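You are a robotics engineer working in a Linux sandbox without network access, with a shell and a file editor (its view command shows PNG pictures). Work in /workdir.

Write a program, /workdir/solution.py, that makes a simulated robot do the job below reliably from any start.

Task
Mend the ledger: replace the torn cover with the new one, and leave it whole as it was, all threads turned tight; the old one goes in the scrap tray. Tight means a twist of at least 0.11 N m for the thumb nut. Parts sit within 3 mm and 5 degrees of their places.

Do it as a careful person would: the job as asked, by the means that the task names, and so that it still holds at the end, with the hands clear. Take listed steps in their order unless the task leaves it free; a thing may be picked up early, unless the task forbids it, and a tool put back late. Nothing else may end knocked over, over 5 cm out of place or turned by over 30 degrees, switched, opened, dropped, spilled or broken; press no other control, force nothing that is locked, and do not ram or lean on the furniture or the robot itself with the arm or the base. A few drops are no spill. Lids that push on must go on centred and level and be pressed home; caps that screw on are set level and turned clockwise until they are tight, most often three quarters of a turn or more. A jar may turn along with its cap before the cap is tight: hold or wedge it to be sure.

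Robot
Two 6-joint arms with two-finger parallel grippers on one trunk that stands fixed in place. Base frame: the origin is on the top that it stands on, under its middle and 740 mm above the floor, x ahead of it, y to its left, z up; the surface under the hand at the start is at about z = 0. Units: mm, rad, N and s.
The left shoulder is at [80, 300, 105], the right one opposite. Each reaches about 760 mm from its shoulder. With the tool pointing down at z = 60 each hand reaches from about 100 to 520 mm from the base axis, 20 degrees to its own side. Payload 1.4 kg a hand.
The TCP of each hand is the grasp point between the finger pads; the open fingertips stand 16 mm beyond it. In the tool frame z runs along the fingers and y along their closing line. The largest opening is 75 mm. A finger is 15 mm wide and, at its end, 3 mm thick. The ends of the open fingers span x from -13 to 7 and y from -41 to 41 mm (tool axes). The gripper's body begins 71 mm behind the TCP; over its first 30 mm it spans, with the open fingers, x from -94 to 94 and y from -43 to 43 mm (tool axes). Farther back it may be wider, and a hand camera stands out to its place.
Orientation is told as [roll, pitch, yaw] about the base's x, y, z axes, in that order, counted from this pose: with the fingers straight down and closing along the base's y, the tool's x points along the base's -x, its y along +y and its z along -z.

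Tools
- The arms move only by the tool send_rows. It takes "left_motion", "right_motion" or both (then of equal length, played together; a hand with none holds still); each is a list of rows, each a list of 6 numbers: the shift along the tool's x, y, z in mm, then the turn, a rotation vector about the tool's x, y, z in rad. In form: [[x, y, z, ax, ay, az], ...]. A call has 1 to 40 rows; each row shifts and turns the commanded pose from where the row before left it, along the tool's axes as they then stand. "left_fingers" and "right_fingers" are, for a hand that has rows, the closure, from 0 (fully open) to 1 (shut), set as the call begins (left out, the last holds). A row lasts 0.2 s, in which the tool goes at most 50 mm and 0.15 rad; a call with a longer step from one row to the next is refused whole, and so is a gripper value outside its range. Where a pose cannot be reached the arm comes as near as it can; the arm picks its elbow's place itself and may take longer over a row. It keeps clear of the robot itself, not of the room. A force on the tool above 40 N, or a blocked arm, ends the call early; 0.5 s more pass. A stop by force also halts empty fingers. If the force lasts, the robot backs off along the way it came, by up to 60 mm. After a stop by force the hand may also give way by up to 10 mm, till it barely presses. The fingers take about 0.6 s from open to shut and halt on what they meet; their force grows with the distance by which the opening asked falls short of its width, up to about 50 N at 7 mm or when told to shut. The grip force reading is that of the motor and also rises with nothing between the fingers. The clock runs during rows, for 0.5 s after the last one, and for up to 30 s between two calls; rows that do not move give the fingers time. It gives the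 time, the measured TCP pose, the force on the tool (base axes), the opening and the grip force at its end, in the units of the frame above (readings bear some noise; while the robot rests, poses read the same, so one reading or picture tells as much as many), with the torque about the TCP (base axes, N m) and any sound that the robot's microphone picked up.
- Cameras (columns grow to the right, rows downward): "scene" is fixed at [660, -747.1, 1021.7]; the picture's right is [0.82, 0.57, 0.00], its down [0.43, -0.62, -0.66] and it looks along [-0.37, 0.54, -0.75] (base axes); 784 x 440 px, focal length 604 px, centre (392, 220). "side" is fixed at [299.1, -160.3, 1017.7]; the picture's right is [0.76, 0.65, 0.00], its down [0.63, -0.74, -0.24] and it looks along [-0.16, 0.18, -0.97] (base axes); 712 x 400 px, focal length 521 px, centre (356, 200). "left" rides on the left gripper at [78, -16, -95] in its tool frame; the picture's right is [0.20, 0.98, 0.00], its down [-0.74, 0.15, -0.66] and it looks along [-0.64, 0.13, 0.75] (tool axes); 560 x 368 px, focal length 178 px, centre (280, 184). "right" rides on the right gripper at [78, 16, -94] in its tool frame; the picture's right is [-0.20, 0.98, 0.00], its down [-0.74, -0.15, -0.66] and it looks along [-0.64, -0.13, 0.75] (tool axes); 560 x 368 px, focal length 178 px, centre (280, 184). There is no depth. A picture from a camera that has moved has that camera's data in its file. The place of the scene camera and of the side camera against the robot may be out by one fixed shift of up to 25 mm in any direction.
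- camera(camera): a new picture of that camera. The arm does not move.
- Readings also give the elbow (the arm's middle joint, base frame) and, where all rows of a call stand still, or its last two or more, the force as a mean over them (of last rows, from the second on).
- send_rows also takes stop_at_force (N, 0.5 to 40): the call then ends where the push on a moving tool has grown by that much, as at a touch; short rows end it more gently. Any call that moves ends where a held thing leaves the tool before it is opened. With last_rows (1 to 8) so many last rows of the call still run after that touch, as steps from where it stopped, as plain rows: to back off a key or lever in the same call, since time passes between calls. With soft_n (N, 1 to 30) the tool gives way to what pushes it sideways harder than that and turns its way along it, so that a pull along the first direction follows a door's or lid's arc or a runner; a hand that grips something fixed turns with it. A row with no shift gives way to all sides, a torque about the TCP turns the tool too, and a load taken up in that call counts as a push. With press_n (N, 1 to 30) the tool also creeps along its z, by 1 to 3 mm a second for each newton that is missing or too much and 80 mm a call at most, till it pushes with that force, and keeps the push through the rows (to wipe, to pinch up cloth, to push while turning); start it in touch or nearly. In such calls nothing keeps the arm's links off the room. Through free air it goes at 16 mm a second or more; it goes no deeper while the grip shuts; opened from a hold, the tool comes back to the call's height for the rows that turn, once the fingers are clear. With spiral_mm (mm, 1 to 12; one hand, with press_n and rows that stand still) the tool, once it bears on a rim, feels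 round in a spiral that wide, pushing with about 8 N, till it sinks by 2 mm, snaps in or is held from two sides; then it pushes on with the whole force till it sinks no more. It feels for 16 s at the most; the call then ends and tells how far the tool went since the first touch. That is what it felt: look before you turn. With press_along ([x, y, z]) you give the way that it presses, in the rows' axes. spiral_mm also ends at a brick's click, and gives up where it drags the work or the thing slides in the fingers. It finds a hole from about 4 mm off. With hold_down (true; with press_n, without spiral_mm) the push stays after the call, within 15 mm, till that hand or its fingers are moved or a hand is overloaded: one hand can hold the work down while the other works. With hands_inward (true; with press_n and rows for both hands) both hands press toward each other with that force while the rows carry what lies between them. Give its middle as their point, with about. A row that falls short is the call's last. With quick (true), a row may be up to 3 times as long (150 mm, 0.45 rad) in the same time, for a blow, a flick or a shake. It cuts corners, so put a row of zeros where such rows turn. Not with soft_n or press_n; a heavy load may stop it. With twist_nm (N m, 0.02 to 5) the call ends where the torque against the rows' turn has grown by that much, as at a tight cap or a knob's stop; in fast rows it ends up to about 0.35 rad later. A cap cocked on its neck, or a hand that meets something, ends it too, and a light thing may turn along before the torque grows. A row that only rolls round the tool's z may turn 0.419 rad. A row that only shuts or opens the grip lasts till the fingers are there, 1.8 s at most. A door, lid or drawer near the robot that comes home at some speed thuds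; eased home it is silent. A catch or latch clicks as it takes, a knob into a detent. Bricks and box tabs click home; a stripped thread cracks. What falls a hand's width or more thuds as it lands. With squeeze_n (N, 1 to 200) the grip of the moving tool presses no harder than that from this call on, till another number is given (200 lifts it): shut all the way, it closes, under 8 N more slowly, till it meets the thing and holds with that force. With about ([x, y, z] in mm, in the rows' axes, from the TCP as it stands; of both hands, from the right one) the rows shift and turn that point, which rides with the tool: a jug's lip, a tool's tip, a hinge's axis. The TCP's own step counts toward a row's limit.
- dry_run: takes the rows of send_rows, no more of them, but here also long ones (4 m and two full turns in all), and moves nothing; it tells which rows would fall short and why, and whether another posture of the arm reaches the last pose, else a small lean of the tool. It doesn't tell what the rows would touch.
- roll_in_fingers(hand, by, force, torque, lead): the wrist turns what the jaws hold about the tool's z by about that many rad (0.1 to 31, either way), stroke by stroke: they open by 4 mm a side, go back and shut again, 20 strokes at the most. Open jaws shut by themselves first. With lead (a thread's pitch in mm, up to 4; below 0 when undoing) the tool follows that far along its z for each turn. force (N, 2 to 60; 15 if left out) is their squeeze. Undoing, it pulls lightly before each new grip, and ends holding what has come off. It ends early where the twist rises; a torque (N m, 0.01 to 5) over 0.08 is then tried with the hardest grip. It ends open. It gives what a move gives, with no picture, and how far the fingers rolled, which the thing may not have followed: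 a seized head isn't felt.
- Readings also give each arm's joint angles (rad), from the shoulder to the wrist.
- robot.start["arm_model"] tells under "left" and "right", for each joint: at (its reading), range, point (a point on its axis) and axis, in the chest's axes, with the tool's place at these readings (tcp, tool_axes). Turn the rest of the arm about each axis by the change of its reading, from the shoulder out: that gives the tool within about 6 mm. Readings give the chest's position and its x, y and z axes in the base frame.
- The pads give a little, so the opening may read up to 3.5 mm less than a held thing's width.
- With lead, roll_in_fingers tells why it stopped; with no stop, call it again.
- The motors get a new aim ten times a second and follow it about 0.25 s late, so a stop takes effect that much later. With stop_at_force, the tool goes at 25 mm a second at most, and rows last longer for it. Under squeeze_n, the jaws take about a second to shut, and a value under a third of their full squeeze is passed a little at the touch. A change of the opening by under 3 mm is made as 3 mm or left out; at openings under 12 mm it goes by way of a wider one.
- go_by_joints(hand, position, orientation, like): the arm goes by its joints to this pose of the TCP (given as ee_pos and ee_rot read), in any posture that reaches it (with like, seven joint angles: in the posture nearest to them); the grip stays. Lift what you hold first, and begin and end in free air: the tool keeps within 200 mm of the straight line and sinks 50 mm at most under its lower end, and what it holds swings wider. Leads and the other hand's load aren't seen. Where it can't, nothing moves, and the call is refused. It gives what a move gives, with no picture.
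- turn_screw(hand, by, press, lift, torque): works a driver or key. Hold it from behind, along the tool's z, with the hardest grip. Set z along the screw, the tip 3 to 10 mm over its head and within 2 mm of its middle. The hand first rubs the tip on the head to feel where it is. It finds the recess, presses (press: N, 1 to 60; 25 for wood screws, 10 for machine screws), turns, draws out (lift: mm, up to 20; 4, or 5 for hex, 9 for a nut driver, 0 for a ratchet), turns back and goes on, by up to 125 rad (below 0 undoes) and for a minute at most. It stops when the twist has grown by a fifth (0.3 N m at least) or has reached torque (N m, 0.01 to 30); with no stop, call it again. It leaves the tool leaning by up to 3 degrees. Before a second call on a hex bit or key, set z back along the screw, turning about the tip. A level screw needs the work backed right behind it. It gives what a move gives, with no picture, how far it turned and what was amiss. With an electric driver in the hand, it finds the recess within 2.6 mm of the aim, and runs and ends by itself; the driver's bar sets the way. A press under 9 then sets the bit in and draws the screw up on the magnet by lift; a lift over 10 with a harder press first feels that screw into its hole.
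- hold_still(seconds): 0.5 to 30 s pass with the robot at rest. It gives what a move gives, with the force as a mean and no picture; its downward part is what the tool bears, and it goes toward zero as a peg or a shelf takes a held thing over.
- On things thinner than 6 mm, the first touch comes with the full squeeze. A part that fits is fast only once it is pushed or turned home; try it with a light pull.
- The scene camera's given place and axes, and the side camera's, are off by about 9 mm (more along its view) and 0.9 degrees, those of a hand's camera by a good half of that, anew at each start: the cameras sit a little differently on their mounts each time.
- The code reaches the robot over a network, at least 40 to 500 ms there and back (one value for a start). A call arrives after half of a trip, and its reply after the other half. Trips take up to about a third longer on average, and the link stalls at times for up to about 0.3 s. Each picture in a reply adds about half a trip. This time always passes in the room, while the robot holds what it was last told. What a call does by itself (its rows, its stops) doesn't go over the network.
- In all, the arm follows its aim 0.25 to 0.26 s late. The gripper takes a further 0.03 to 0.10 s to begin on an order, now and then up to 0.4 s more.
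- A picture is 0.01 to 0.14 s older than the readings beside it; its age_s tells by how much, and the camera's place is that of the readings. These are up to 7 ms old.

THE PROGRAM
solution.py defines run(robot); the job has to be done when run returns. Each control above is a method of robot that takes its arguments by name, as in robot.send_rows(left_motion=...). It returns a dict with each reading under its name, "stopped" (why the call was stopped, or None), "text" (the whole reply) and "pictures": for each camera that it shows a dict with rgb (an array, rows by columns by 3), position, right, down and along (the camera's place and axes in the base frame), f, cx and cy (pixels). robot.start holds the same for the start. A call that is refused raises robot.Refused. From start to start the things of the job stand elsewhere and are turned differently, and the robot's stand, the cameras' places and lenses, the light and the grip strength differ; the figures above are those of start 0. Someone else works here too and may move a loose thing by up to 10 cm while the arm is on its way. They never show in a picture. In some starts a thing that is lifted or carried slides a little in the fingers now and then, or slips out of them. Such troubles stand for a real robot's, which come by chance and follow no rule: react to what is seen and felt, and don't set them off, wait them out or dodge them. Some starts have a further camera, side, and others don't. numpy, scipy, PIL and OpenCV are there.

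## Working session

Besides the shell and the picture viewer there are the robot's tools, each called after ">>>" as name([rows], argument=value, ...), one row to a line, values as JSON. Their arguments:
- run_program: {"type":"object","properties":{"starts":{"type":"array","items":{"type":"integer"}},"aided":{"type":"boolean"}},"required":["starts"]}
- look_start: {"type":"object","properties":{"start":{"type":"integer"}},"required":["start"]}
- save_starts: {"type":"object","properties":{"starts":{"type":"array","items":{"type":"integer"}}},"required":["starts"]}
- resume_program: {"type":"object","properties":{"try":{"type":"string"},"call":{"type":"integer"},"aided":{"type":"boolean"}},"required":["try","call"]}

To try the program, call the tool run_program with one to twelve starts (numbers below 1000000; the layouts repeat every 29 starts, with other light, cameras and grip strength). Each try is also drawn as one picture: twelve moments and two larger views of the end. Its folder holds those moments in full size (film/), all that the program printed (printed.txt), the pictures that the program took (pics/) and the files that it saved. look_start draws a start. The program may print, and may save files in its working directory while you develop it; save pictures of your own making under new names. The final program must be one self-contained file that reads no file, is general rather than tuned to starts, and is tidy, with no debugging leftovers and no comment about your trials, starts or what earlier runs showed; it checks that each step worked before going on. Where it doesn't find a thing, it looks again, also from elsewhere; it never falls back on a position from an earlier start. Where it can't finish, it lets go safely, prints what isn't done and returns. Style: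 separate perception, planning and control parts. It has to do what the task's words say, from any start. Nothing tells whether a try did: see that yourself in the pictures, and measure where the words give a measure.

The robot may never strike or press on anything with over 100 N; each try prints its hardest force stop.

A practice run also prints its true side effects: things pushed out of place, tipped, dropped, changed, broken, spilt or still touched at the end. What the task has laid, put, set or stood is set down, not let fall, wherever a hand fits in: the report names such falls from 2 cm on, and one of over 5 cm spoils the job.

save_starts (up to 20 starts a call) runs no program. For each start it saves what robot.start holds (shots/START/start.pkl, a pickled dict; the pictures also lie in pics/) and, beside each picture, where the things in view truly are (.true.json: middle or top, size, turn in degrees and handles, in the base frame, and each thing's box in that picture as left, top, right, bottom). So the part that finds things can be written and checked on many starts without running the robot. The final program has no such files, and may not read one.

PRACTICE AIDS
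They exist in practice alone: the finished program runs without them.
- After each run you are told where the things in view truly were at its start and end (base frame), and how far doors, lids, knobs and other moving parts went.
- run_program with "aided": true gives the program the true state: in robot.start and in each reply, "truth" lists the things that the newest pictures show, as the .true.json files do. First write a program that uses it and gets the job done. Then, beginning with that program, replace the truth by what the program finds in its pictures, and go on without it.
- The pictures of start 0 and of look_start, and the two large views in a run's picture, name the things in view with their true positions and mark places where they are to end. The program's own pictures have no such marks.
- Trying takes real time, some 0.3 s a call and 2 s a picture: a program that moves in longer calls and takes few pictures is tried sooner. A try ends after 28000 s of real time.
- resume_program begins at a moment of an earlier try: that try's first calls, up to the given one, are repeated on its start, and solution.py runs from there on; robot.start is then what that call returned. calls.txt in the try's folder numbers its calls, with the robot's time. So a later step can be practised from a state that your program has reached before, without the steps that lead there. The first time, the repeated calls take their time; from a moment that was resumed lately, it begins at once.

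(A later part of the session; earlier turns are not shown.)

```bash
cd /workdir && wc -l src/*.py dev/*.py && cat src/j_task.py
```

```text
   102 src/a_geometry.py
    87 src/b_kinematics.py
   196 src/c_things.py
   206 src/d_edges.py
    98 src/e_search.py
   118 src/f_calibration.py
   131 src/g_world.py
   247 src/h_planning.py
   143 src/i_control.py
   390 src/j_task.py
    49 dev/armfit.py
    61 dev/base0.py
    90 dev/debug.py
    24 dev/e1.py
    28 dev/e2.py
    23 dev/e3.py
    18 dev/e4.py
    23 dev/e5.py
    27 dev/e6.py
    11 dev/exp1.py
    21 dev/fing.py
    24 dev/fing2.py
    38 dev/fing3.py
    26 dev/fing4.py
   104 dev/fit0.py
    26 dev/fitall.py
    28 dev/fric.py
    37 dev/geom.py
     9 dev/layouts.py
    45 dev/lib.py
    15 dev/mont.py
    31 dev/ov.py
    16 dev/replay.py
    30 dev/shape.py
    17 dev/show.py
    25 dev/t1.py
    14 dev/t10.py
    19 dev/t11.py
    20 dev/t2.py
    24 dev/t3.py
    31 dev/t3b.py
    31 dev/t3c.py
    19 dev/t4.py
    15 dev/t5.py
    18 dev/t6.py
    21 dev/t7.py
    31 dev/t8.py
    19 dev/t9.py
    37 dev/tex.py
   125 dev/x0.py
  2988 total


# =====================================================================================
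# The job
# =====================================================================================

class Hands:
    """The two arms with their cameras: going somewhere, finding a thing, carrying it."""

    def __init__(self, robot):
        self.robot = robot
        chains = {side: Chain(robot.start, side) for side in ("left", "right")}
        self.calibration = Calibration(robot.start, chains)
        self.world = World(self.calibration)
        self.arms = {side: Arm(robot, side, self.calibration) for side in chains}
        self.reaches = [arm.reach for arm in self.arms.values()]
        self.is_surveyed = False
        self.practised = set()

    def survey(self):
        """Maps the table, finds the big things, and learns from them where the hands truly are."""
        world, views = self.world, []
        for side in self.arms:
            fingers = fit_outline(fingers_outline(side), Picture(self.robot.start["pictures"][side]),
                                  inverse(self.calibration.mount(side)), (4.5, 2.7, 4.5) + (0.005,) * 3)
            if fingers.share > 0.6:
                self.calibration.add(side, None, fingers)
        for arm in self.arms.values():
            for pose in survey_poses(arm.reach):
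                self.travel(arm, pose)
                views.append(arm.view())
                for cover in (world.torn, world.new):
                    world.sight(views[-1], cover)
            self.park(arm)
        for view in views:
            world.note_table(view)
            if view.side == "left" or world.tray.pose is None:
                world.sight(view, world.tray)
        for thing in (world.torn, world.new, world.tray):
            if thing.pose is None:
                self.find(thing)
        self.is_surveyed = True

    def use(self, side):
        """The arm of this side, once the other one is out of its way."""
        for arm in self.arms.values():
            if arm.side != side:
                self.park(arm)
        return self.arms[side]

    def park(self, arm):
        if not arm.is_parked:
            self.travel(arm, arm.reach.around(0.25, 230, 162))
            arm.is_parked = True

    def rise(self, arm, z=HOVER):
        angles = highest_over(arm.reach, arm.pose, z) if arm.pose[2, 3] < z - 6 else None
        if angles is not None:
            arm.glide([self.calibration.tool(arm.side, angles)], stride=10)

    def travel(self, arm, goal, opening=None):
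        self.rise(arm)
        if arm.was_stopped and arm.pose[2, 3] > 65:
            arm.reset_command()
        terrain = self.world.terrain() if self.is_surveyed else None
        poses = route(arm.reach, arm.angles, goal, terrain, max(arm.opening, opening or 0))
        if poses is None:
            raise Trouble(f"the {arm.side} hand has no clear way to {goal[:3, 3].round()}")
        arm.trim = np.zeros(6)
        arm.glide(poses, stride=35, opening=opening)

    def look(self, arm, thing):
        view = arm.view()
        is_seen = self.world.sight(view, thing)
        self.world.note_table(view)
        return is_seen

    def inspect(self, thing, point, sides=None, views=1):
        """Goes to look at a place till the thing has been seen so many times."""
        seen = 0
        nearest = min(self.reaches, key=lambda reach: np.linalg.norm(reach.chain.foot - point))
        for side in sides or [nearest.side]:
            arm = self.use(side)
            for tries, pose in enumerate(viewing_poses(arm.reach, point)):
                try:
                    self.travel(arm, pose)
                except Trouble:
                    continue
                seen += self.look(arm, thing)
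                if seen >= views or tries - seen >= 1:
                    break
        return seen > 0

    def find(self, thing):
        """Looks where the thing was, then where the fixed cameras show its colour, then everywhere."""
        if thing.pose is not None and self.inspect(thing, thing.pose[:3, 3]):
            return
        for arm in self.arms.values():
            self.park(arm)
        for camera in self.robot.start["pictures"].keys() & {"scene", "side"}:
            picture = Picture(self.robot.camera(camera=camera)["pictures"][camera])
            for place in rough_places(picture, thing, thing.level, count=3):
                if self.inspect(thing, place[:3, 3]):
                    return
        for side in self.arms:
            arm = self.use(side)
            for pose in survey_poses(arm.reach):
                self.travel(arm, pose)
                if self.look(arm, thing):
                    self.inspect(thing, thing.pose[:3, 3])
                    return
        raise Trouble(f"the {thing.name} is nowhere to be seen")

    def practise(self, side, cover):
        """Before an arm first touches anything, it looks at a cover from several sides."""
        if side not in self.practised:
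            if not self.inspect(cover, apply(cover.pose, (30, 0, 0)), [side], views=5):
                self.find(cover)
            self.practised.add(side)

    def close_in(self, arm, thing, grip_for, opening):
        """Brings the open fingers round a thing, looking on the way whether it is still there."""
        def check(leeway):
            aim = grip_for()
            if not self.look(arm, thing) or distance(aim, grip_for()) > leeway:
                raise Trouble(f"the {thing.name} is not where it was")
            return distance(aim, grip_for())

        self.travel(arm, shift(z=max(24, HOVER - grip_for()[2, 3])) @ grip_for(), opening)
        if arm.pose[2, 3] > grip_for()[2, 3] + 34:
            arm.glide([shift(z=26) @ grip_for()], stride=12)
        if check(25) > 3:
            arm.glide([shift(z=22) @ grip_for()], stride=10)
        arm.glide([shift(z=7) @ grip_for()], stride=6)
        check(4)
        arm.settle(shift(z=3.5) @ grip_for(), 1.0, 4)
        arm.follow([grip_for()], stride=2, rest=1)
        if arm.pose[2, 3] > grip_for()[2, 3] + 2:
            arm.feel(shift(z=-2) @ grip_for(), 4)

    def pick(self, arm, thing, grip_for, opening, squeeze):
        self.close_in(arm, thing, grip_for, opening)
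        if not arm.shut(squeeze):
            raise Trouble(f"the fingers did not close on the {thing.name}")
        if thing in self.world.nuts:
            thing.pose = flat_pose(*thing.pose[:3, 3], tool_yaw(arm.pose))
        hold = inverse(arm.pose) @ thing.pose
        if thing in self.world.nuts:
            hold[1, 3] = 0
        arm.take(thing, hold)

    def check_hold(self, arm):
        """Looks how the held thing sits in the hand; gives the view with the thing masked."""
        view = arm.view()
        seen = self.world.sight_held(view, arm.held, arm.hold)
        if seen is not None:
            arm.hold = seen
        return view

    def carry(self, arm, goal):
        """Lifts the held thing and takes it low over the table to above the goal."""
        start, terrain = arm.pose @ arm.hold, self.world.terrain()
        start = flattened(start, start[2, 3])
        for is_lifted in (False, True):
            poses = carry_path(arm.reach, arm.held, arm.hold, start, goal, terrain)
            if poses is None:
                raise Trouble(f"there is no way to carry the {arm.held.name}")
            if is_lifted:
                arm.settle(poses[0], 2.5, 2)
                arm.glide(poses, stride=20)
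            else:
                arm.trim = np.zeros(6)
                arm.glide([shift(z=3) @ poses[0]], stride=4)
            view = self.check_hold(arm)
        return view

    def set_down(self, arm, goal, opening):
        """Lowers the held thing till it bears on what is at the goal's height, and leaves it there."""
        tool = goal @ inverse(arm.hold)
        if arm.pose[2, 3] > tool[2, 3] + 16 and arm.feel(shift(z=8) @ tool, 9, stride=5):
            raise Trouble(f"something is in the way of the {arm.held.name}")
        arm.settle(shift(z=6) @ tool, 2.0, 3)
        for _ in range(2):
            arm.feel(shift(z=-5) @ tool, 4)
            if arm.pose[2, 3] < tool[2, 3] + 2:
                break
        thing = arm.let_go()
        thing.level = goal[2, 3]
        thing.pose = flattened(thing.pose, thing.level)
        arm.open(opening)
        self.rise(arm)
        if not self.look(arm, thing):
            thing.astray = True
            raise Trouble(f"the {thing.name} does not lie as it was put")


class Job(Hands):
    """Mending the ledger, step by step."""

    SEAT = PAGES_HEIGHT + BAR_HEIGHT        # the height of a tight nut's underside
    FREE = POST_HEIGHT - 1                  # that of a nut that lies loose on its post

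    def post_arm(self, cover, post):
        """The arm with the longest stroke at this post, and that stroke's ends."""
        centre, terrain = apply(cover.pose, POSTS[post]), self.world.terrain()
        strokes = {reach.side: stroke_range(reach, centre, terrain) for reach in self.reaches}
        side = max(strokes, key=lambda side: min(3.0, np.ptp(strokes[side])) + 0.8 * (side == "left"))
        if np.ptp(strokes[side]) < 0.4:
            raise Trouble("no hand has room to turn the nut")
        return self.use(side), strokes[side]

    def stroke(self, arm, centre, yaws, heights, pace=0.14, **options):
        shares = np.linspace(0, 1, int(abs(yaws[1] - yaws[0]) / pace) + 2)[1:]
        return arm.follow([down_pose((*centre[:2], np.interp(share, (0, 1), heights)),
                                     np.interp(share, (0, 1), yaws)) for share in shares], **options)

    def take_nut_off(self, post):
        world, cover, nut = self.world, self.world.torn, self.world.nuts[post]
        arm, (low, high) = self.post_arm(cover, post)
        self.practise(arm.side, cover)
        rise = THREAD_PITCH * (high - low) / (2 * np.pi)
        height = self.SEAT

        def grip_for():
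            return down_pose((*apply(cover.pose, POSTS[post])[:2], height + NUT_GRIP + 0.5), low)

        self.close_in(arm, cover, grip_for, 40)
        arm.trim = np.zeros(6)
        for count in range(60):
            centre, z = grip_for()[:3, 3], grip_for()[2, 3]
            self.stroke(arm, centre, (low, high), (z, z + rise), wait=5, opening=0, squeeze_n=30)
            cover.landmark = None
            height = min(height + rise, self.FREE)
            if (count + 1) * rise > self.FREE - self.SEAT + 0.3:
                arm.take(nut, inverse(down_pose((0, 0, NUT_GRIP + 0.5), 0)))
                if not arm.feel(shift(z=12) @ down_pose(grip_for()[:3, 3], high), 4.5):
                    break
                arm.held = None
            self.stroke(arm, centre, (high, low), (z + rise, z + rise), wait=3, opening=40, rest=1)
            if count % 3 == 2:
                view = arm.view()
                world.sight(view, cover)
                world.sight_nut_on_post(view, cover, post, height)
        dress_cover(cover, True, [k for k in (0, 1) if k > post])
        goal = nut_rest(arm.reach, nut, arm.hold, arm.pose @ arm.hold, world.terrain(), world.new.pose[:2, 3])
        self.carry(arm, goal)
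        self.set_down(arm, goal, 42)

    def bring_cover(self, cover, goals):
        """Carries the cover to beside one of the goals, by way of the table if need be."""
        world = self.world
        for _ in range(5):
            move = plan_cover_move(self.reaches, cover, goals(), world.terrain(cover))
            if move is None:
                raise Trouble(f"no hand can bring the {cover.name} to its place")
            if move.side not in self.practised:
                self.practise(move.side, cover)
                continue
            arm = self.use(move.side)
            self.pick(arm, cover, lambda: cover.pose @ move.grip, 46, 45)
            dress_cover(cover, False)
            if move.is_last:
                return arm, move, self.carry(arm, peek_pose(move.goal, move.grip))
            self.carry(arm, move.goal)
            self.set_down(arm, move.goal, 40)
        raise Trouble(f"the {cover.name} gets no nearer to its place")

    def scrap_torn_cover(self):
        world = self.world

        def goals():
            return [world.tray.pose @ flat_pose(0, 0, TRAY_FLOOR, turn) @ shift(x=-4) for turn in (0, np.pi)]

        self.find(world.tray)
        arm, move, view = self.bring_cover(world.torn, goals)
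        world.sight(view, world.tray, loaded=True)
        goal = min(goals(), key=lambda goal: abs(wrap(yaw_of(goal) - yaw_of(move.goal))))
        arm.glide([flattened(goal, TRAY_HEIGHT + CLEARANCE) @ inverse(arm.hold)], stride=12)
        self.set_down(arm, goal, 36)

    def fit_new_cover(self):
        world = self.world
        self.find(world.ledger)
        arm, move, view = self.bring_cover(world.new, lambda: [flattened(world.ledger.pose, PAGES_HEIGHT)])
        world.sight(view, world.ledger, loaded=True)
        self.seat_cover(arm)

    def seat_cover(self, arm):
        world = self.world

        def tool_at(z):
            return flattened(world.ledger.pose, z) @ inverse(arm.hold)

        arm.glide([tool_at(POST_HEIGHT + 10), tool_at(POST_HEIGHT + 6)], stride=8)
        arm.settle(tool_at(POST_HEIGHT + 3), 0.5, 8)
        arm.feel(tool_at(POST_HEIGHT - 10), 5, stride=1.5)
        if (arm.pose @ arm.hold @ shift(BAR_MIDDLE))[2, 3] > POST_HEIGHT - 4:
            arm.send([], rest=3, press_n=8, spiral_mm=4)
            arm.command = arm.read.copy()
        arm.feel(tool_at(PAGES_HEIGHT - 5), 6)
        cover = arm.let_go()
        cover.pose = flattened(world.ledger.pose, PAGES_HEIGHT)
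        dress_cover(cover, True)
        arm.open(40)
        self.rise(arm)
        self.look(arm, cover)

    def put_nut_on(self, post):
        world, cover, nut = self.world, self.world.new, self.world.nuts[post]
        arm, (low, high) = self.post_arm(cover, post)
        yaw = tool_yaw(nut_grips(arm.reach, nut.pose[:3, 3], world.terrain(nut))[0])
        self.pick(arm, nut, lambda: down_pose(nut.pose[:3, 3] + (0, 0, NUT_GRIP), yaw), 42, 30)
        view = self.carry(arm, flat_pose(*apply(cover.pose, POSTS[post])[:2], POST_HEIGHT + 16, high))
        world.sight(view, cover)
        centre = apply(cover.pose, POSTS[post])

        def tool_at(z, yaw):
            return down_pose((*centre[:2], z), yaw) @ make_pose(-arm.hold[:3, 3])

        arm.glide([tool_at(POST_HEIGHT + 5, high)], stride=4)
        arm.settle(tool_at(POST_HEIGHT + 2, high), 0.4, 8)
        arm.feel(tool_at(POST_HEIGHT - 6, high), 4, stride=1)
        arm.trim = np.zeros(6)
        arm.follow([tool_at(POST_HEIGHT - 3.5, yaw) for yaw in np.arange(high, low, -0.1)])
        arm.held = None
        arm.open(40)
        self.rise(arm)
        world.sight_nut_on_post(arm.view(), cover, post, self.FREE)

    def screw_nut_down(self, post):
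        world, cover = self.world, self.world.new
        arm, (low, high) = self.post_arm(cover, post)
        rise = THREAD_PITCH * (high - low) / (2 * np.pi)
        height = self.FREE - 0.5

        def grip_for():
            return down_pose((*apply(cover.pose, POSTS[post])[:2], height + NUT_GRIP + 0.5), high)

        self.close_in(arm, cover, grip_for, 40)
        arm.trim = np.zeros(6)
        for count in range(16):
            centre, z = grip_for()[:3, 3], grip_for()[2, 3]
            if self.stroke(arm, centre, (high, low), (z, z - rise - 1), wait=5, opening=0, squeeze_n=30, twist_nm=0.2):
                break
            height = max(height - rise, self.SEAT)
            self.stroke(arm, centre, (low, high), (z - rise, z - rise), wait=3, opening=40, rest=1)
            if count % 2 == 0:
                view = arm.view()
                cover.landmark = None
                world.sight(view, cover)
                world.sight_nut_on_post(view, cover, post, height)
        arm.open(40)
        dress_cover(cover, True, [k for k in (0, 1) if k <= post])
        self.rise(arm)
        self.look(arm, cover)

    def recover(self):
        for arm in self.arms.values():
            if not arm.is_parked:
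                arm.open(46)
                self.rise(arm)

    def attempt(self, step, arguments, things):
        for _ in range(4):
            try:
                return step(*arguments)
            except Trouble as trouble:
                print(trouble)
                self.recover()
                for thing in things:
                    self.find(thing)
        raise Trouble("it does not work")

    def steps(self):
        world = self.world
        return [(self.survey, (), []),
                (self.take_nut_off, (0,), [world.torn]), (self.take_nut_off, (1,), [world.torn]),
                (self.scrap_torn_cover, (), [world.torn]), (self.fit_new_cover, (), [world.new]),
                (self.put_nut_on, (0,), [world.new, world.nuts[0]]), (self.screw_nut_down, (0,), [world.new]),
                (self.put_nut_on, (1,), [world.new, world.nuts[1]]), (self.screw_nut_down, (1,), [world.new])]

    def mend(self):
        for step in self.steps():
            self.attempt(*step)
        for arm in self.arms.values():
            self.park(arm)


def run(robot):
    Job(robot).mend()
```

```bash
cd /workdir && cat src/i_control.py src/h_planning.py
```

```text
# =====================================================================================
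# Control
# =====================================================================================

class Trouble(Exception):
    """A step did not work; whoever catches this may look again and try anew."""


class Arm:
    """Moves one arm by true poses, and keeps what its readings tell."""

    BACKLASH = np.radians([0.12, 0.03, 0.0, 0.0, 0.045, 0.05])

    def __init__(self, robot, side, calibration):
        self.robot, self.side, self.calibration = robot, side, calibration
        self.chain, self.reach = calibration.chains[side], Reach(side, calibration)
        self.command = read_pose(robot.start, side)
        self.stated_mount = inverse(self.command) @ Picture(robot.start["pictures"][side]).pose
        self.motors = self.chain.solve(self.command, self.chain.zero)
        self.slack, self.trim = np.zeros(6), np.zeros(6)
        self.held, self.hold = None, None       # a thing in the hand, and its pose in the tool's axes
        self.is_parked, self.was_stopped = False, False
        self.note(robot.start)

    def note_pose(self, read, guess):
        motors = self.chain.solve(read, guess)
        if motors is not None:
            self.slack = np.clip(self.slack + motors - self.motors, -self.BACKLASH, self.BACKLASH)
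            self.motors = motors
        self.read, self.angles = read, self.motors - self.slack

    def note(self, reply):
        self.joints = list(reply[self.side + "_joint angles"])
        self.note_pose(read_pose(reply, self.side), np.array(self.joints)[Chain.JOINTS])
        self.opening = reply[self.side + "_gripper_width"]
        self.force = np.array(reply.get(self.side + "_mean force", reply[self.side + "_contact_force"]))
        self.moment = np.array(reply[self.side + "_moment"])

    @property
    def pose(self):
        return self.calibration.tool(self.side, self.angles)

    def view(self):
        data = self.robot.camera(camera=self.side)["pictures"][self.side]
        self.note_pose(Picture(data).pose @ inverse(self.stated_mount), self.motors)
        return View(data, self.side, self.angles, self.opening, self.calibration)

    def command_for(self, pose):
        angles = self.calibration.angles(self.side, pose)
        if angles is None:
            raise Trouble(f"the {self.side} arm does not reach {pose[:3, 3].round()}")
        return self.chain.forward(np.clip(angles + self.trim, *(self.chain.limits + (0.004, -0.004)).T))

    def send(self, commands, stride=25.0, wait=0, rest=0, opening=None, **options):
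        """Plays rows through these commanded poses; tells whether something stopped them."""
        poses = [self.command] * (wait + 1)
        for command in commands:
            first, step = poses[-1], twist_of(inverse(poses[-1]) @ command)
            count = int(max(np.linalg.norm(step[:3]) / stride, np.linalg.norm(step[3:]) / 0.145)) + 1
            poses += [blend(first, command, (k + 1) / count) for k in range(count)]
        poses += [poses[-1]] * rest
        if opening is not None:
            options[self.side + "_fingers"] = float(1 - opening / FULL_OPENING)
        self.is_parked = False
        for first in range(0, len(poses) - 1, 40):
            part = poses[first:first + 41]
            rows = [twist_of(inverse(a) @ b).tolist() for a, b in zip(part, part[1:])]
            self.reply = reply = self.robot.send_rows(**{self.side + "_motion": rows}, **options)
            self.note(reply)
            self.command = self.where_stopped(part) if reply["stopped"] else part[-1]
            if self.held is not None and self.opening < 12:
                raise Trouble(f"the {self.let_go(astray=True).name} slipped from the {self.side} hand")
            if reply["stopped"]:
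                self.was_stopped = True
                return True
        return False

    def where_stopped(self, poses):
        """A stop leaves the command on the rows' line, as far along as the tool got."""
        def miss(pose):
            return np.linalg.norm(twist_of(inverse(pose) @ self.read) * (1, 1, 1, 100, 100, 100))

        return min((blend(a, b, share) for a, b in zip(poses, poses[1:])
                    for share in np.linspace(0, 1, 6)), key=miss)

    def follow(self, poses, **options):
        return self.send([self.command_for(pose) for pose in poses], **options)

    def glide(self, poses, **options):
        """Follows poses through free air and comes to rest."""
        was_stopped = self.follow(poses, rest=2, **options)
        lag = twist_of(inverse(self.command) @ self.read)
        if was_stopped or np.linalg.norm(lag[:3]) > 25 or np.linalg.norm(lag[3:]) > 0.12:
            self.command, self.trim = self.read.copy(), np.zeros(6)
            raise Trouble(f"the {self.side} arm did not get where it was sent")

    def reset_command(self):
        """In free air: makes the read pose the commanded one, whatever stops have made of that."""
        turn = Rotation.from_matrix((self.read @ POINT_DOWN)[:3, :3]).as_euler("xyz")
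        try:
            reply = self.robot.go_by_joints(hand=self.side, position=self.read[:3, 3].tolist(),
                                            orientation=turn.tolist(), like=self.joints)
        except self.robot.Refused:
            return
        self.command, self.trim, self.was_stopped = self.read.copy(), np.zeros(6), False
        self.note(reply)

    def miss(self, pose):
        return twist_of(inverse(pose) @ self.pose)

    def settle(self, pose, tolerance=0.7, tries=5):
        """Trims the command till the tool rests at the pose, for the joints lag behind it."""
        for _ in range(tries):
            miss = self.miss(pose)
            if np.linalg.norm(miss[:3]) < tolerance and np.linalg.norm(miss[3:]) < tolerance / 90:
                break
            commanded = self.chain.solve(self.command, self.motors)
            self.trim = np.clip(commanded - self.angles, -0.06, 0.06)
            self.follow([pose], stride=3, rest=1)

    def shut(self, squeeze):
        """Shuts the fingers; tells whether they met something as wide as a nut or a cover's bar."""
        self.send([], rest=6, opening=0, squeeze_n=squeeze)
        return 19 < self.opening < 30

    def open(self, opening):
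        self.send([], rest=4, opening=opening)

    def take(self, thing, hold):
        self.held, self.hold = thing, hold
        thing.pose, thing.landmark = None, None

    def let_go(self, astray=False):
        """Books the held thing as lying where it is now."""
        thing, self.held = self.held, None
        thing.pose, thing.astray = self.pose @ self.hold, astray
        return thing

    def feel(self, pose, force, stride=2.0):
        """Goes slowly toward a pose; tells whether it met something on the way."""
        return self.follow([pose], stride=stride, stop_at_force=force)


# =====================================================================================
# Planning
# =====================================================================================

HOVER = 82.0                # a TCP height at which the fingers pass over all things of the job
CLEARANCE = 11.0            # between a carried thing and what is under it
NUT_GRIP = FINGER_REACH + 1.5   # the TCP over a gripped nut's underside
BAR_GRIPS = [down_pose((BAR_MIDDLE, 0, BOARD_HEIGHT + FINGER_REACH + 0.5), yaw)
             for yaw in (-np.pi / 2, np.pi / 2)]


class Reach:
    """What one arm can do, by its joints' limits and by what stands behind it."""

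    POLE_RADIUS = 22.0
    ELBOW_LIMIT = -20.0

    def __init__(self, side, calibration):
        self.side, self.calibration, self.chain = side, calibration, calibration.chains[side]
        self.outward = 1 if side == "left" else -1

    def angles(self, pose, margin=0.015):
        angles = self.calibration.angles(self.side, pose)
        if angles is None or self.chain.margin(angles) < margin:
            return None
        tool, _, points = self.chain.links(angles)
        pole = inverse(tool)[:2, :2] @ -tool[:2, 3]
        beside = np.linalg.norm(np.maximum(np.abs(pole) - (94, 35), 0))
        return angles if beside > self.POLE_RADIUS and points[2, 0] > self.ELBOW_LIMIT else None

    def ease(self, *poses):
        """The least margin to a joint's limit at these poses; 0 if one is out of reach."""
        margins = []
        for pose in poses:
            angles = self.angles(pose)
            if angles is None:
                return 0.0
            margins.append(self.chain.margin(angles))
        return min(margins)

    def bearing(self, point):
        return float(np.arctan2(point[1] - self.chain.foot[1], point[0] - self.chain.foot[0]))

    def around(self, swing, radius, z, roll=0.0):
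        """A tool pose by the arm's own frame, whatever the calibration: swing counts outward."""
        swing *= self.outward
        pose = down_pose(self.chain.foot + radius * heading(swing) + (0, 0, z), swing + roll)
        return self.calibration.tool(self.side, self.chain.solve(pose))


def survey_poses(reach):
    """High poses from which the hand's camera sees all of this arm's side of the table."""
    stops = ((0.0, 300, 0.0), (-0.6, 300, 0.0), (-1.0, 290, 0.0), (-1.05, 270, 1.3), (-0.3, 190, 0.0))
    for swing, radius, roll in stops:
        yield reach.around(swing, radius, 158, roll * reach.outward)


def viewing_poses(reach, point, heights=(135, 105, 150, 95, 125)):
    """Varied poses from which the hand's camera looks down on a point, as near to it as can be."""
    for roll, z in zip((0.0, 1.4, 0.6, -1.4, -0.6), heights):
        for short in (0, 30, 60, 90, 120, 160):
            bearing = reach.bearing(point)
            place = point * (1, 1, 0) + 30 * heading(bearing + roll) - short * heading(bearing)
            pose = down_pose(place + (0, 0, z), bearing + roll)
            if reach.angles(pose, 0.03) is not None:
                yield pose
                break


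def joint_path(reach, first, last):
    """Tool poses along the straight way of the joints, none lower than its lower end."""
    count = int(np.ceil(max(np.abs(last - first).max() / 0.07, 1)))
    poses = [reach.calibration.tool(reach.side, first + (last - first) * k / count)
             for k in range(count + 1)]
    floor = min(poses[0][2, 3], poses[-1][2, 3])
    return [shift(z=max(0, floor - pose[2, 3])) @ pose for pose in poses[1:]]


def route(reach, start_angles, goal, terrain, opening):
    """A way for the empty hand to the goal: straight if that is clear, else over the top; or None."""
    goal_angles = reach.angles(goal)
    if goal_angles is None:
        return None
    ends = [reach.calibration.tool(reach.side, start_angles), goal]
    points = hand_points(opening)
    for z in (None, HOVER + 15, 125, 150):
        stops = [] if z is None else [highest_over(reach, end, z) for end in ends]
        stops = [start_angles] + [stop for stop in stops if stop is not None] + [goal_angles]
        poses = [pose for pair in zip(stops, stops[1:]) for pose in joint_path(reach, *pair)]
        between = [pose for pose in poses if all(np.hypot(*(pose - end)[:2, 3]) > 12 for end in ends)]
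        if terrain is None or all(terrain.headroom(apply(pose, points)) > 4 for pose in between):
            return poses
    return None


def highest_over(reach, pose, z):
    """Joint angles with the tool raised toward this height as far as it goes, or None."""
    for height in np.arange(z, pose[2, 3], -8):
        angles = reach.angles(shift(z=height - pose[2, 3]) @ pose)
        if angles is not None:
            return angles
    return None


def carry_path(reach, thing, hold, start, goal, terrain):
    """Tool poses that take a held thing low over the table from above start to above goal, or None."""
    under, hand, grip = thing.underside(), hand_points(30), inverse(hold)
    shortest = wrap(yaw_of(goal) - yaw_of(start))
    timings = ((0, 1, 0, 1), (0.4, 1, 0, 0.5), (0, 0.6, 0.5, 1))
    for turn, timing in itertools.product((shortest, shortest - np.copysign(2 * np.pi, shortest)), timings):
        swing = abs(turn) * max(np.linalg.norm(thing.half), 150)
        shares = np.linspace(0, 1, int((distance(start, goal) + swing) / 15) + 3)
        places = start[:3, 3] + np.outer(np.interp(shares, timing[:2], (0, 1)), (goal - start)[:3, 3])
        yaws = yaw_of(start) + turn * np.interp(shares, timing[2:], (0, 1))
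        flats = [flat_pose(x, y, 0, yaw) for (x, y, _), yaw in zip(places, yaws)]
        heights = np.array([CLEARANCE - terrain.headroom(apply(flat, under)) for flat in flats])
        if heights.max() > Terrain.TALL:
            continue
        heights[[0, -1]] = np.maximum(heights[[0, -1]], (start[2, 3], goal[2, 3]))
        heights = ndimage.maximum_filter1d(heights, 3)
        poses = [shift(z=z) @ flat @ grip for z, flat in zip(heights, flats)]
        if all(terrain.headroom(apply(pose, hand)) > 0 for pose in poses) and is_smooth(reach, poses):
            return poses
    return None


def is_smooth(reach, poses):
    """Whether the arm can pass through these poses without a joint meeting its limit."""
    last = None
    for pose in poses:
        angles = reach.angles(pose)
        if angles is None or (last is not None and np.abs(angles - last).max() > 1):
            return False
        last = angles
    return True


def peek_pose(goal, grip):
    """Where a held cover leaves the camera a view of the spine's side of its goal."""
    toward_camera = np.sign(grip[1, 0])
    return goal @ shift(-40, 20 * toward_camera)


@dataclass
class Move:
    side: str
    grip: np.ndarray        # the tool in the cover's axes
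    goal: np.ndarray
    is_last: bool


def plan_cover_move(reaches, cover, goals, terrain):
    """A move of the cover to one of the goals, or to a place from which a second move gets it there."""
    def ease_at(reach, grip, pose):
        return min(0.2, reach.ease(pose @ grip, shift(z=30) @ pose @ grip))

    def ease_at_goal(reach, grip, goal):
        lifted = flattened(goal, POST_HEIGHT + CLEARANCE + 3)
        return min(0.2, reach.ease(goal @ grip, lifted @ grip, peek_pose(lifted, grip) @ grip))

    def has_path(reach, grip, start, goal):
        return carry_path(reach, cover, inverse(grip), start, goal, terrain) is not None

    def has_room(grip, pose):
        return terrain.headroom(apply(pose @ grip, hand_points(45))) > -2

    ways = list(itertools.product(reaches, BAR_GRIPS))
    is_low = cover.level == 0 and not cover.astray
    firsts = [(ease_at(*way, cover.pose), way) for way in ways if not is_low or has_room(way[1], cover.pose)]
    firsts = [(ease, way) for ease, way in firsts if ease > 0]
    lasts = [(ease_at_goal(*way, goal), way, goal) for way in ways for goal in goals]
    lasts = [last for last in lasts if last[0] > 0.035]

    direct = [(min(first, last) - 0.02 * abs(wrap(yaw_of(goal) - yaw_of(cover.pose))), way, goal)
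              for first, way in firsts for last, other, goal in lasts if other is way]
    for _, (reach, grip), goal in sorted(direct, key=lambda option: -option[0]):
        if has_path(reach, grip, cover.pose, peek_pose(goal, grip)):
            return Move(reach.side, grip, goal, True)

    options = []
    for room, spot in free_spots(cover, terrain):
        eases = {id(way): ease_at(*way, spot) if has_room(way[1], spot) else 0
                 for way in {id(option[1]): option[1] for option in firsts + lasts}.values()}
        for (first, way), (last, other, goal) in itertools.product(firsts, lasts):
            ease = min(eases[id(way)], eases[id(other)])
            if ease > 0.05:
                merit = ease + (first + last) / 2 + min(room, 45) / 300 - distance(spot, cover.pose) / 5000
                options.append((merit, way, spot, other, goal))
    for _, way, spot, other, goal in sorted(options, key=lambda option: -option[0])[:150]:
        if has_path(*way, cover.pose, spot) and has_path(*other, spot, peek_pose(goal, other[1])):
            return Move(way[0].side, way[1], spot, False)
    return None


def free_spots(cover, terrain, count=500):
    """Poses at which the cover lies on bare table, spread evenly, each with the room round it."""
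    under, spots = cover.underside(), []
    for x, y in terrain.plan.places[::3, ::3][terrain.room[::3, ::3] > BOOK_HALF[0] + 10]:
        for yaw in np.radians(range(0, 360, 12)):
            spot = flat_pose(x, y, 0, yaw)
            room = terrain.elbow_room(apply(spot, under))
            if room >= 14:
                spots.append((room, spot))
    return [spots[k] for k in np.random.default_rng(0).permutation(len(spots))[:count]]


def stroke_range(reach, centre, terrain):
    """The widest range of yaw, as (low, high), through which the hand can turn a nut on a post."""
    yaws = reach.bearing(centre) + np.linspace(-2.0, 2.0, 41)
    points = hand_points(40)

    def is_free(yaw):
        low, high = (down_pose((*centre[:2], z), yaw) for z in (55, HOVER))
        body = apply(low, points[points[:, 2] < -50])
        return all(reach.angles(pose, 0.04) is not None for pose in (low, high)) and terrain.headroom(body) > 0

    runs = [list(run) for free, run in itertools.groupby(yaws, is_free) if free]
    widest = max(runs, key=len, default=[0.0])
    return widest[0], widest[-1]


def nut_rest(reach, nut, hold, start, terrain, keep_from):
    """A place on bare table for a nut: near, roomy, easy for the arm, and away from a point."""
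    places = terrain.plan.places[::2, ::2].reshape(-1, 2)
    room = terrain.room[::2, ::2].ravel()
    away = np.linalg.norm(places - start[:2, 3], axis=1)
    merit = 4 * np.minimum(room, 60) - away + np.minimum(np.linalg.norm(places - keep_from, axis=1), 380)
    for index in np.argsort(-merit):
        if room[index] >= 35 and away[index] < 400:
            for tool in nut_grips(reach, np.r_[places[index], 0], terrain, 0.1)[:1]:
                goal = flattened(tool @ hold, 0)
                if carry_path(reach, nut, hold, start, goal, terrain) is not None:
                    return goal
    return None


def nut_grips(reach, foot, terrain, margin=0.03):
    """Tool poses at which the hand can take a nut that stands here, the best first."""
    grips = []
    for roll in (0, 0.5, -0.5, 1.0, -1.0, 1.5, -1.5, 1.85, -1.85):
        grip = down_pose(foot + (0, 0, NUT_GRIP), reach.bearing(foot) + roll)
        if (reach.ease(grip, shift(z=HOVER - NUT_GRIP - foot[2]) @ grip) > margin
                and terrain.headroom(apply(grip, hand_points(42))) > -1):
            grips.append(grip)
    return grips
```

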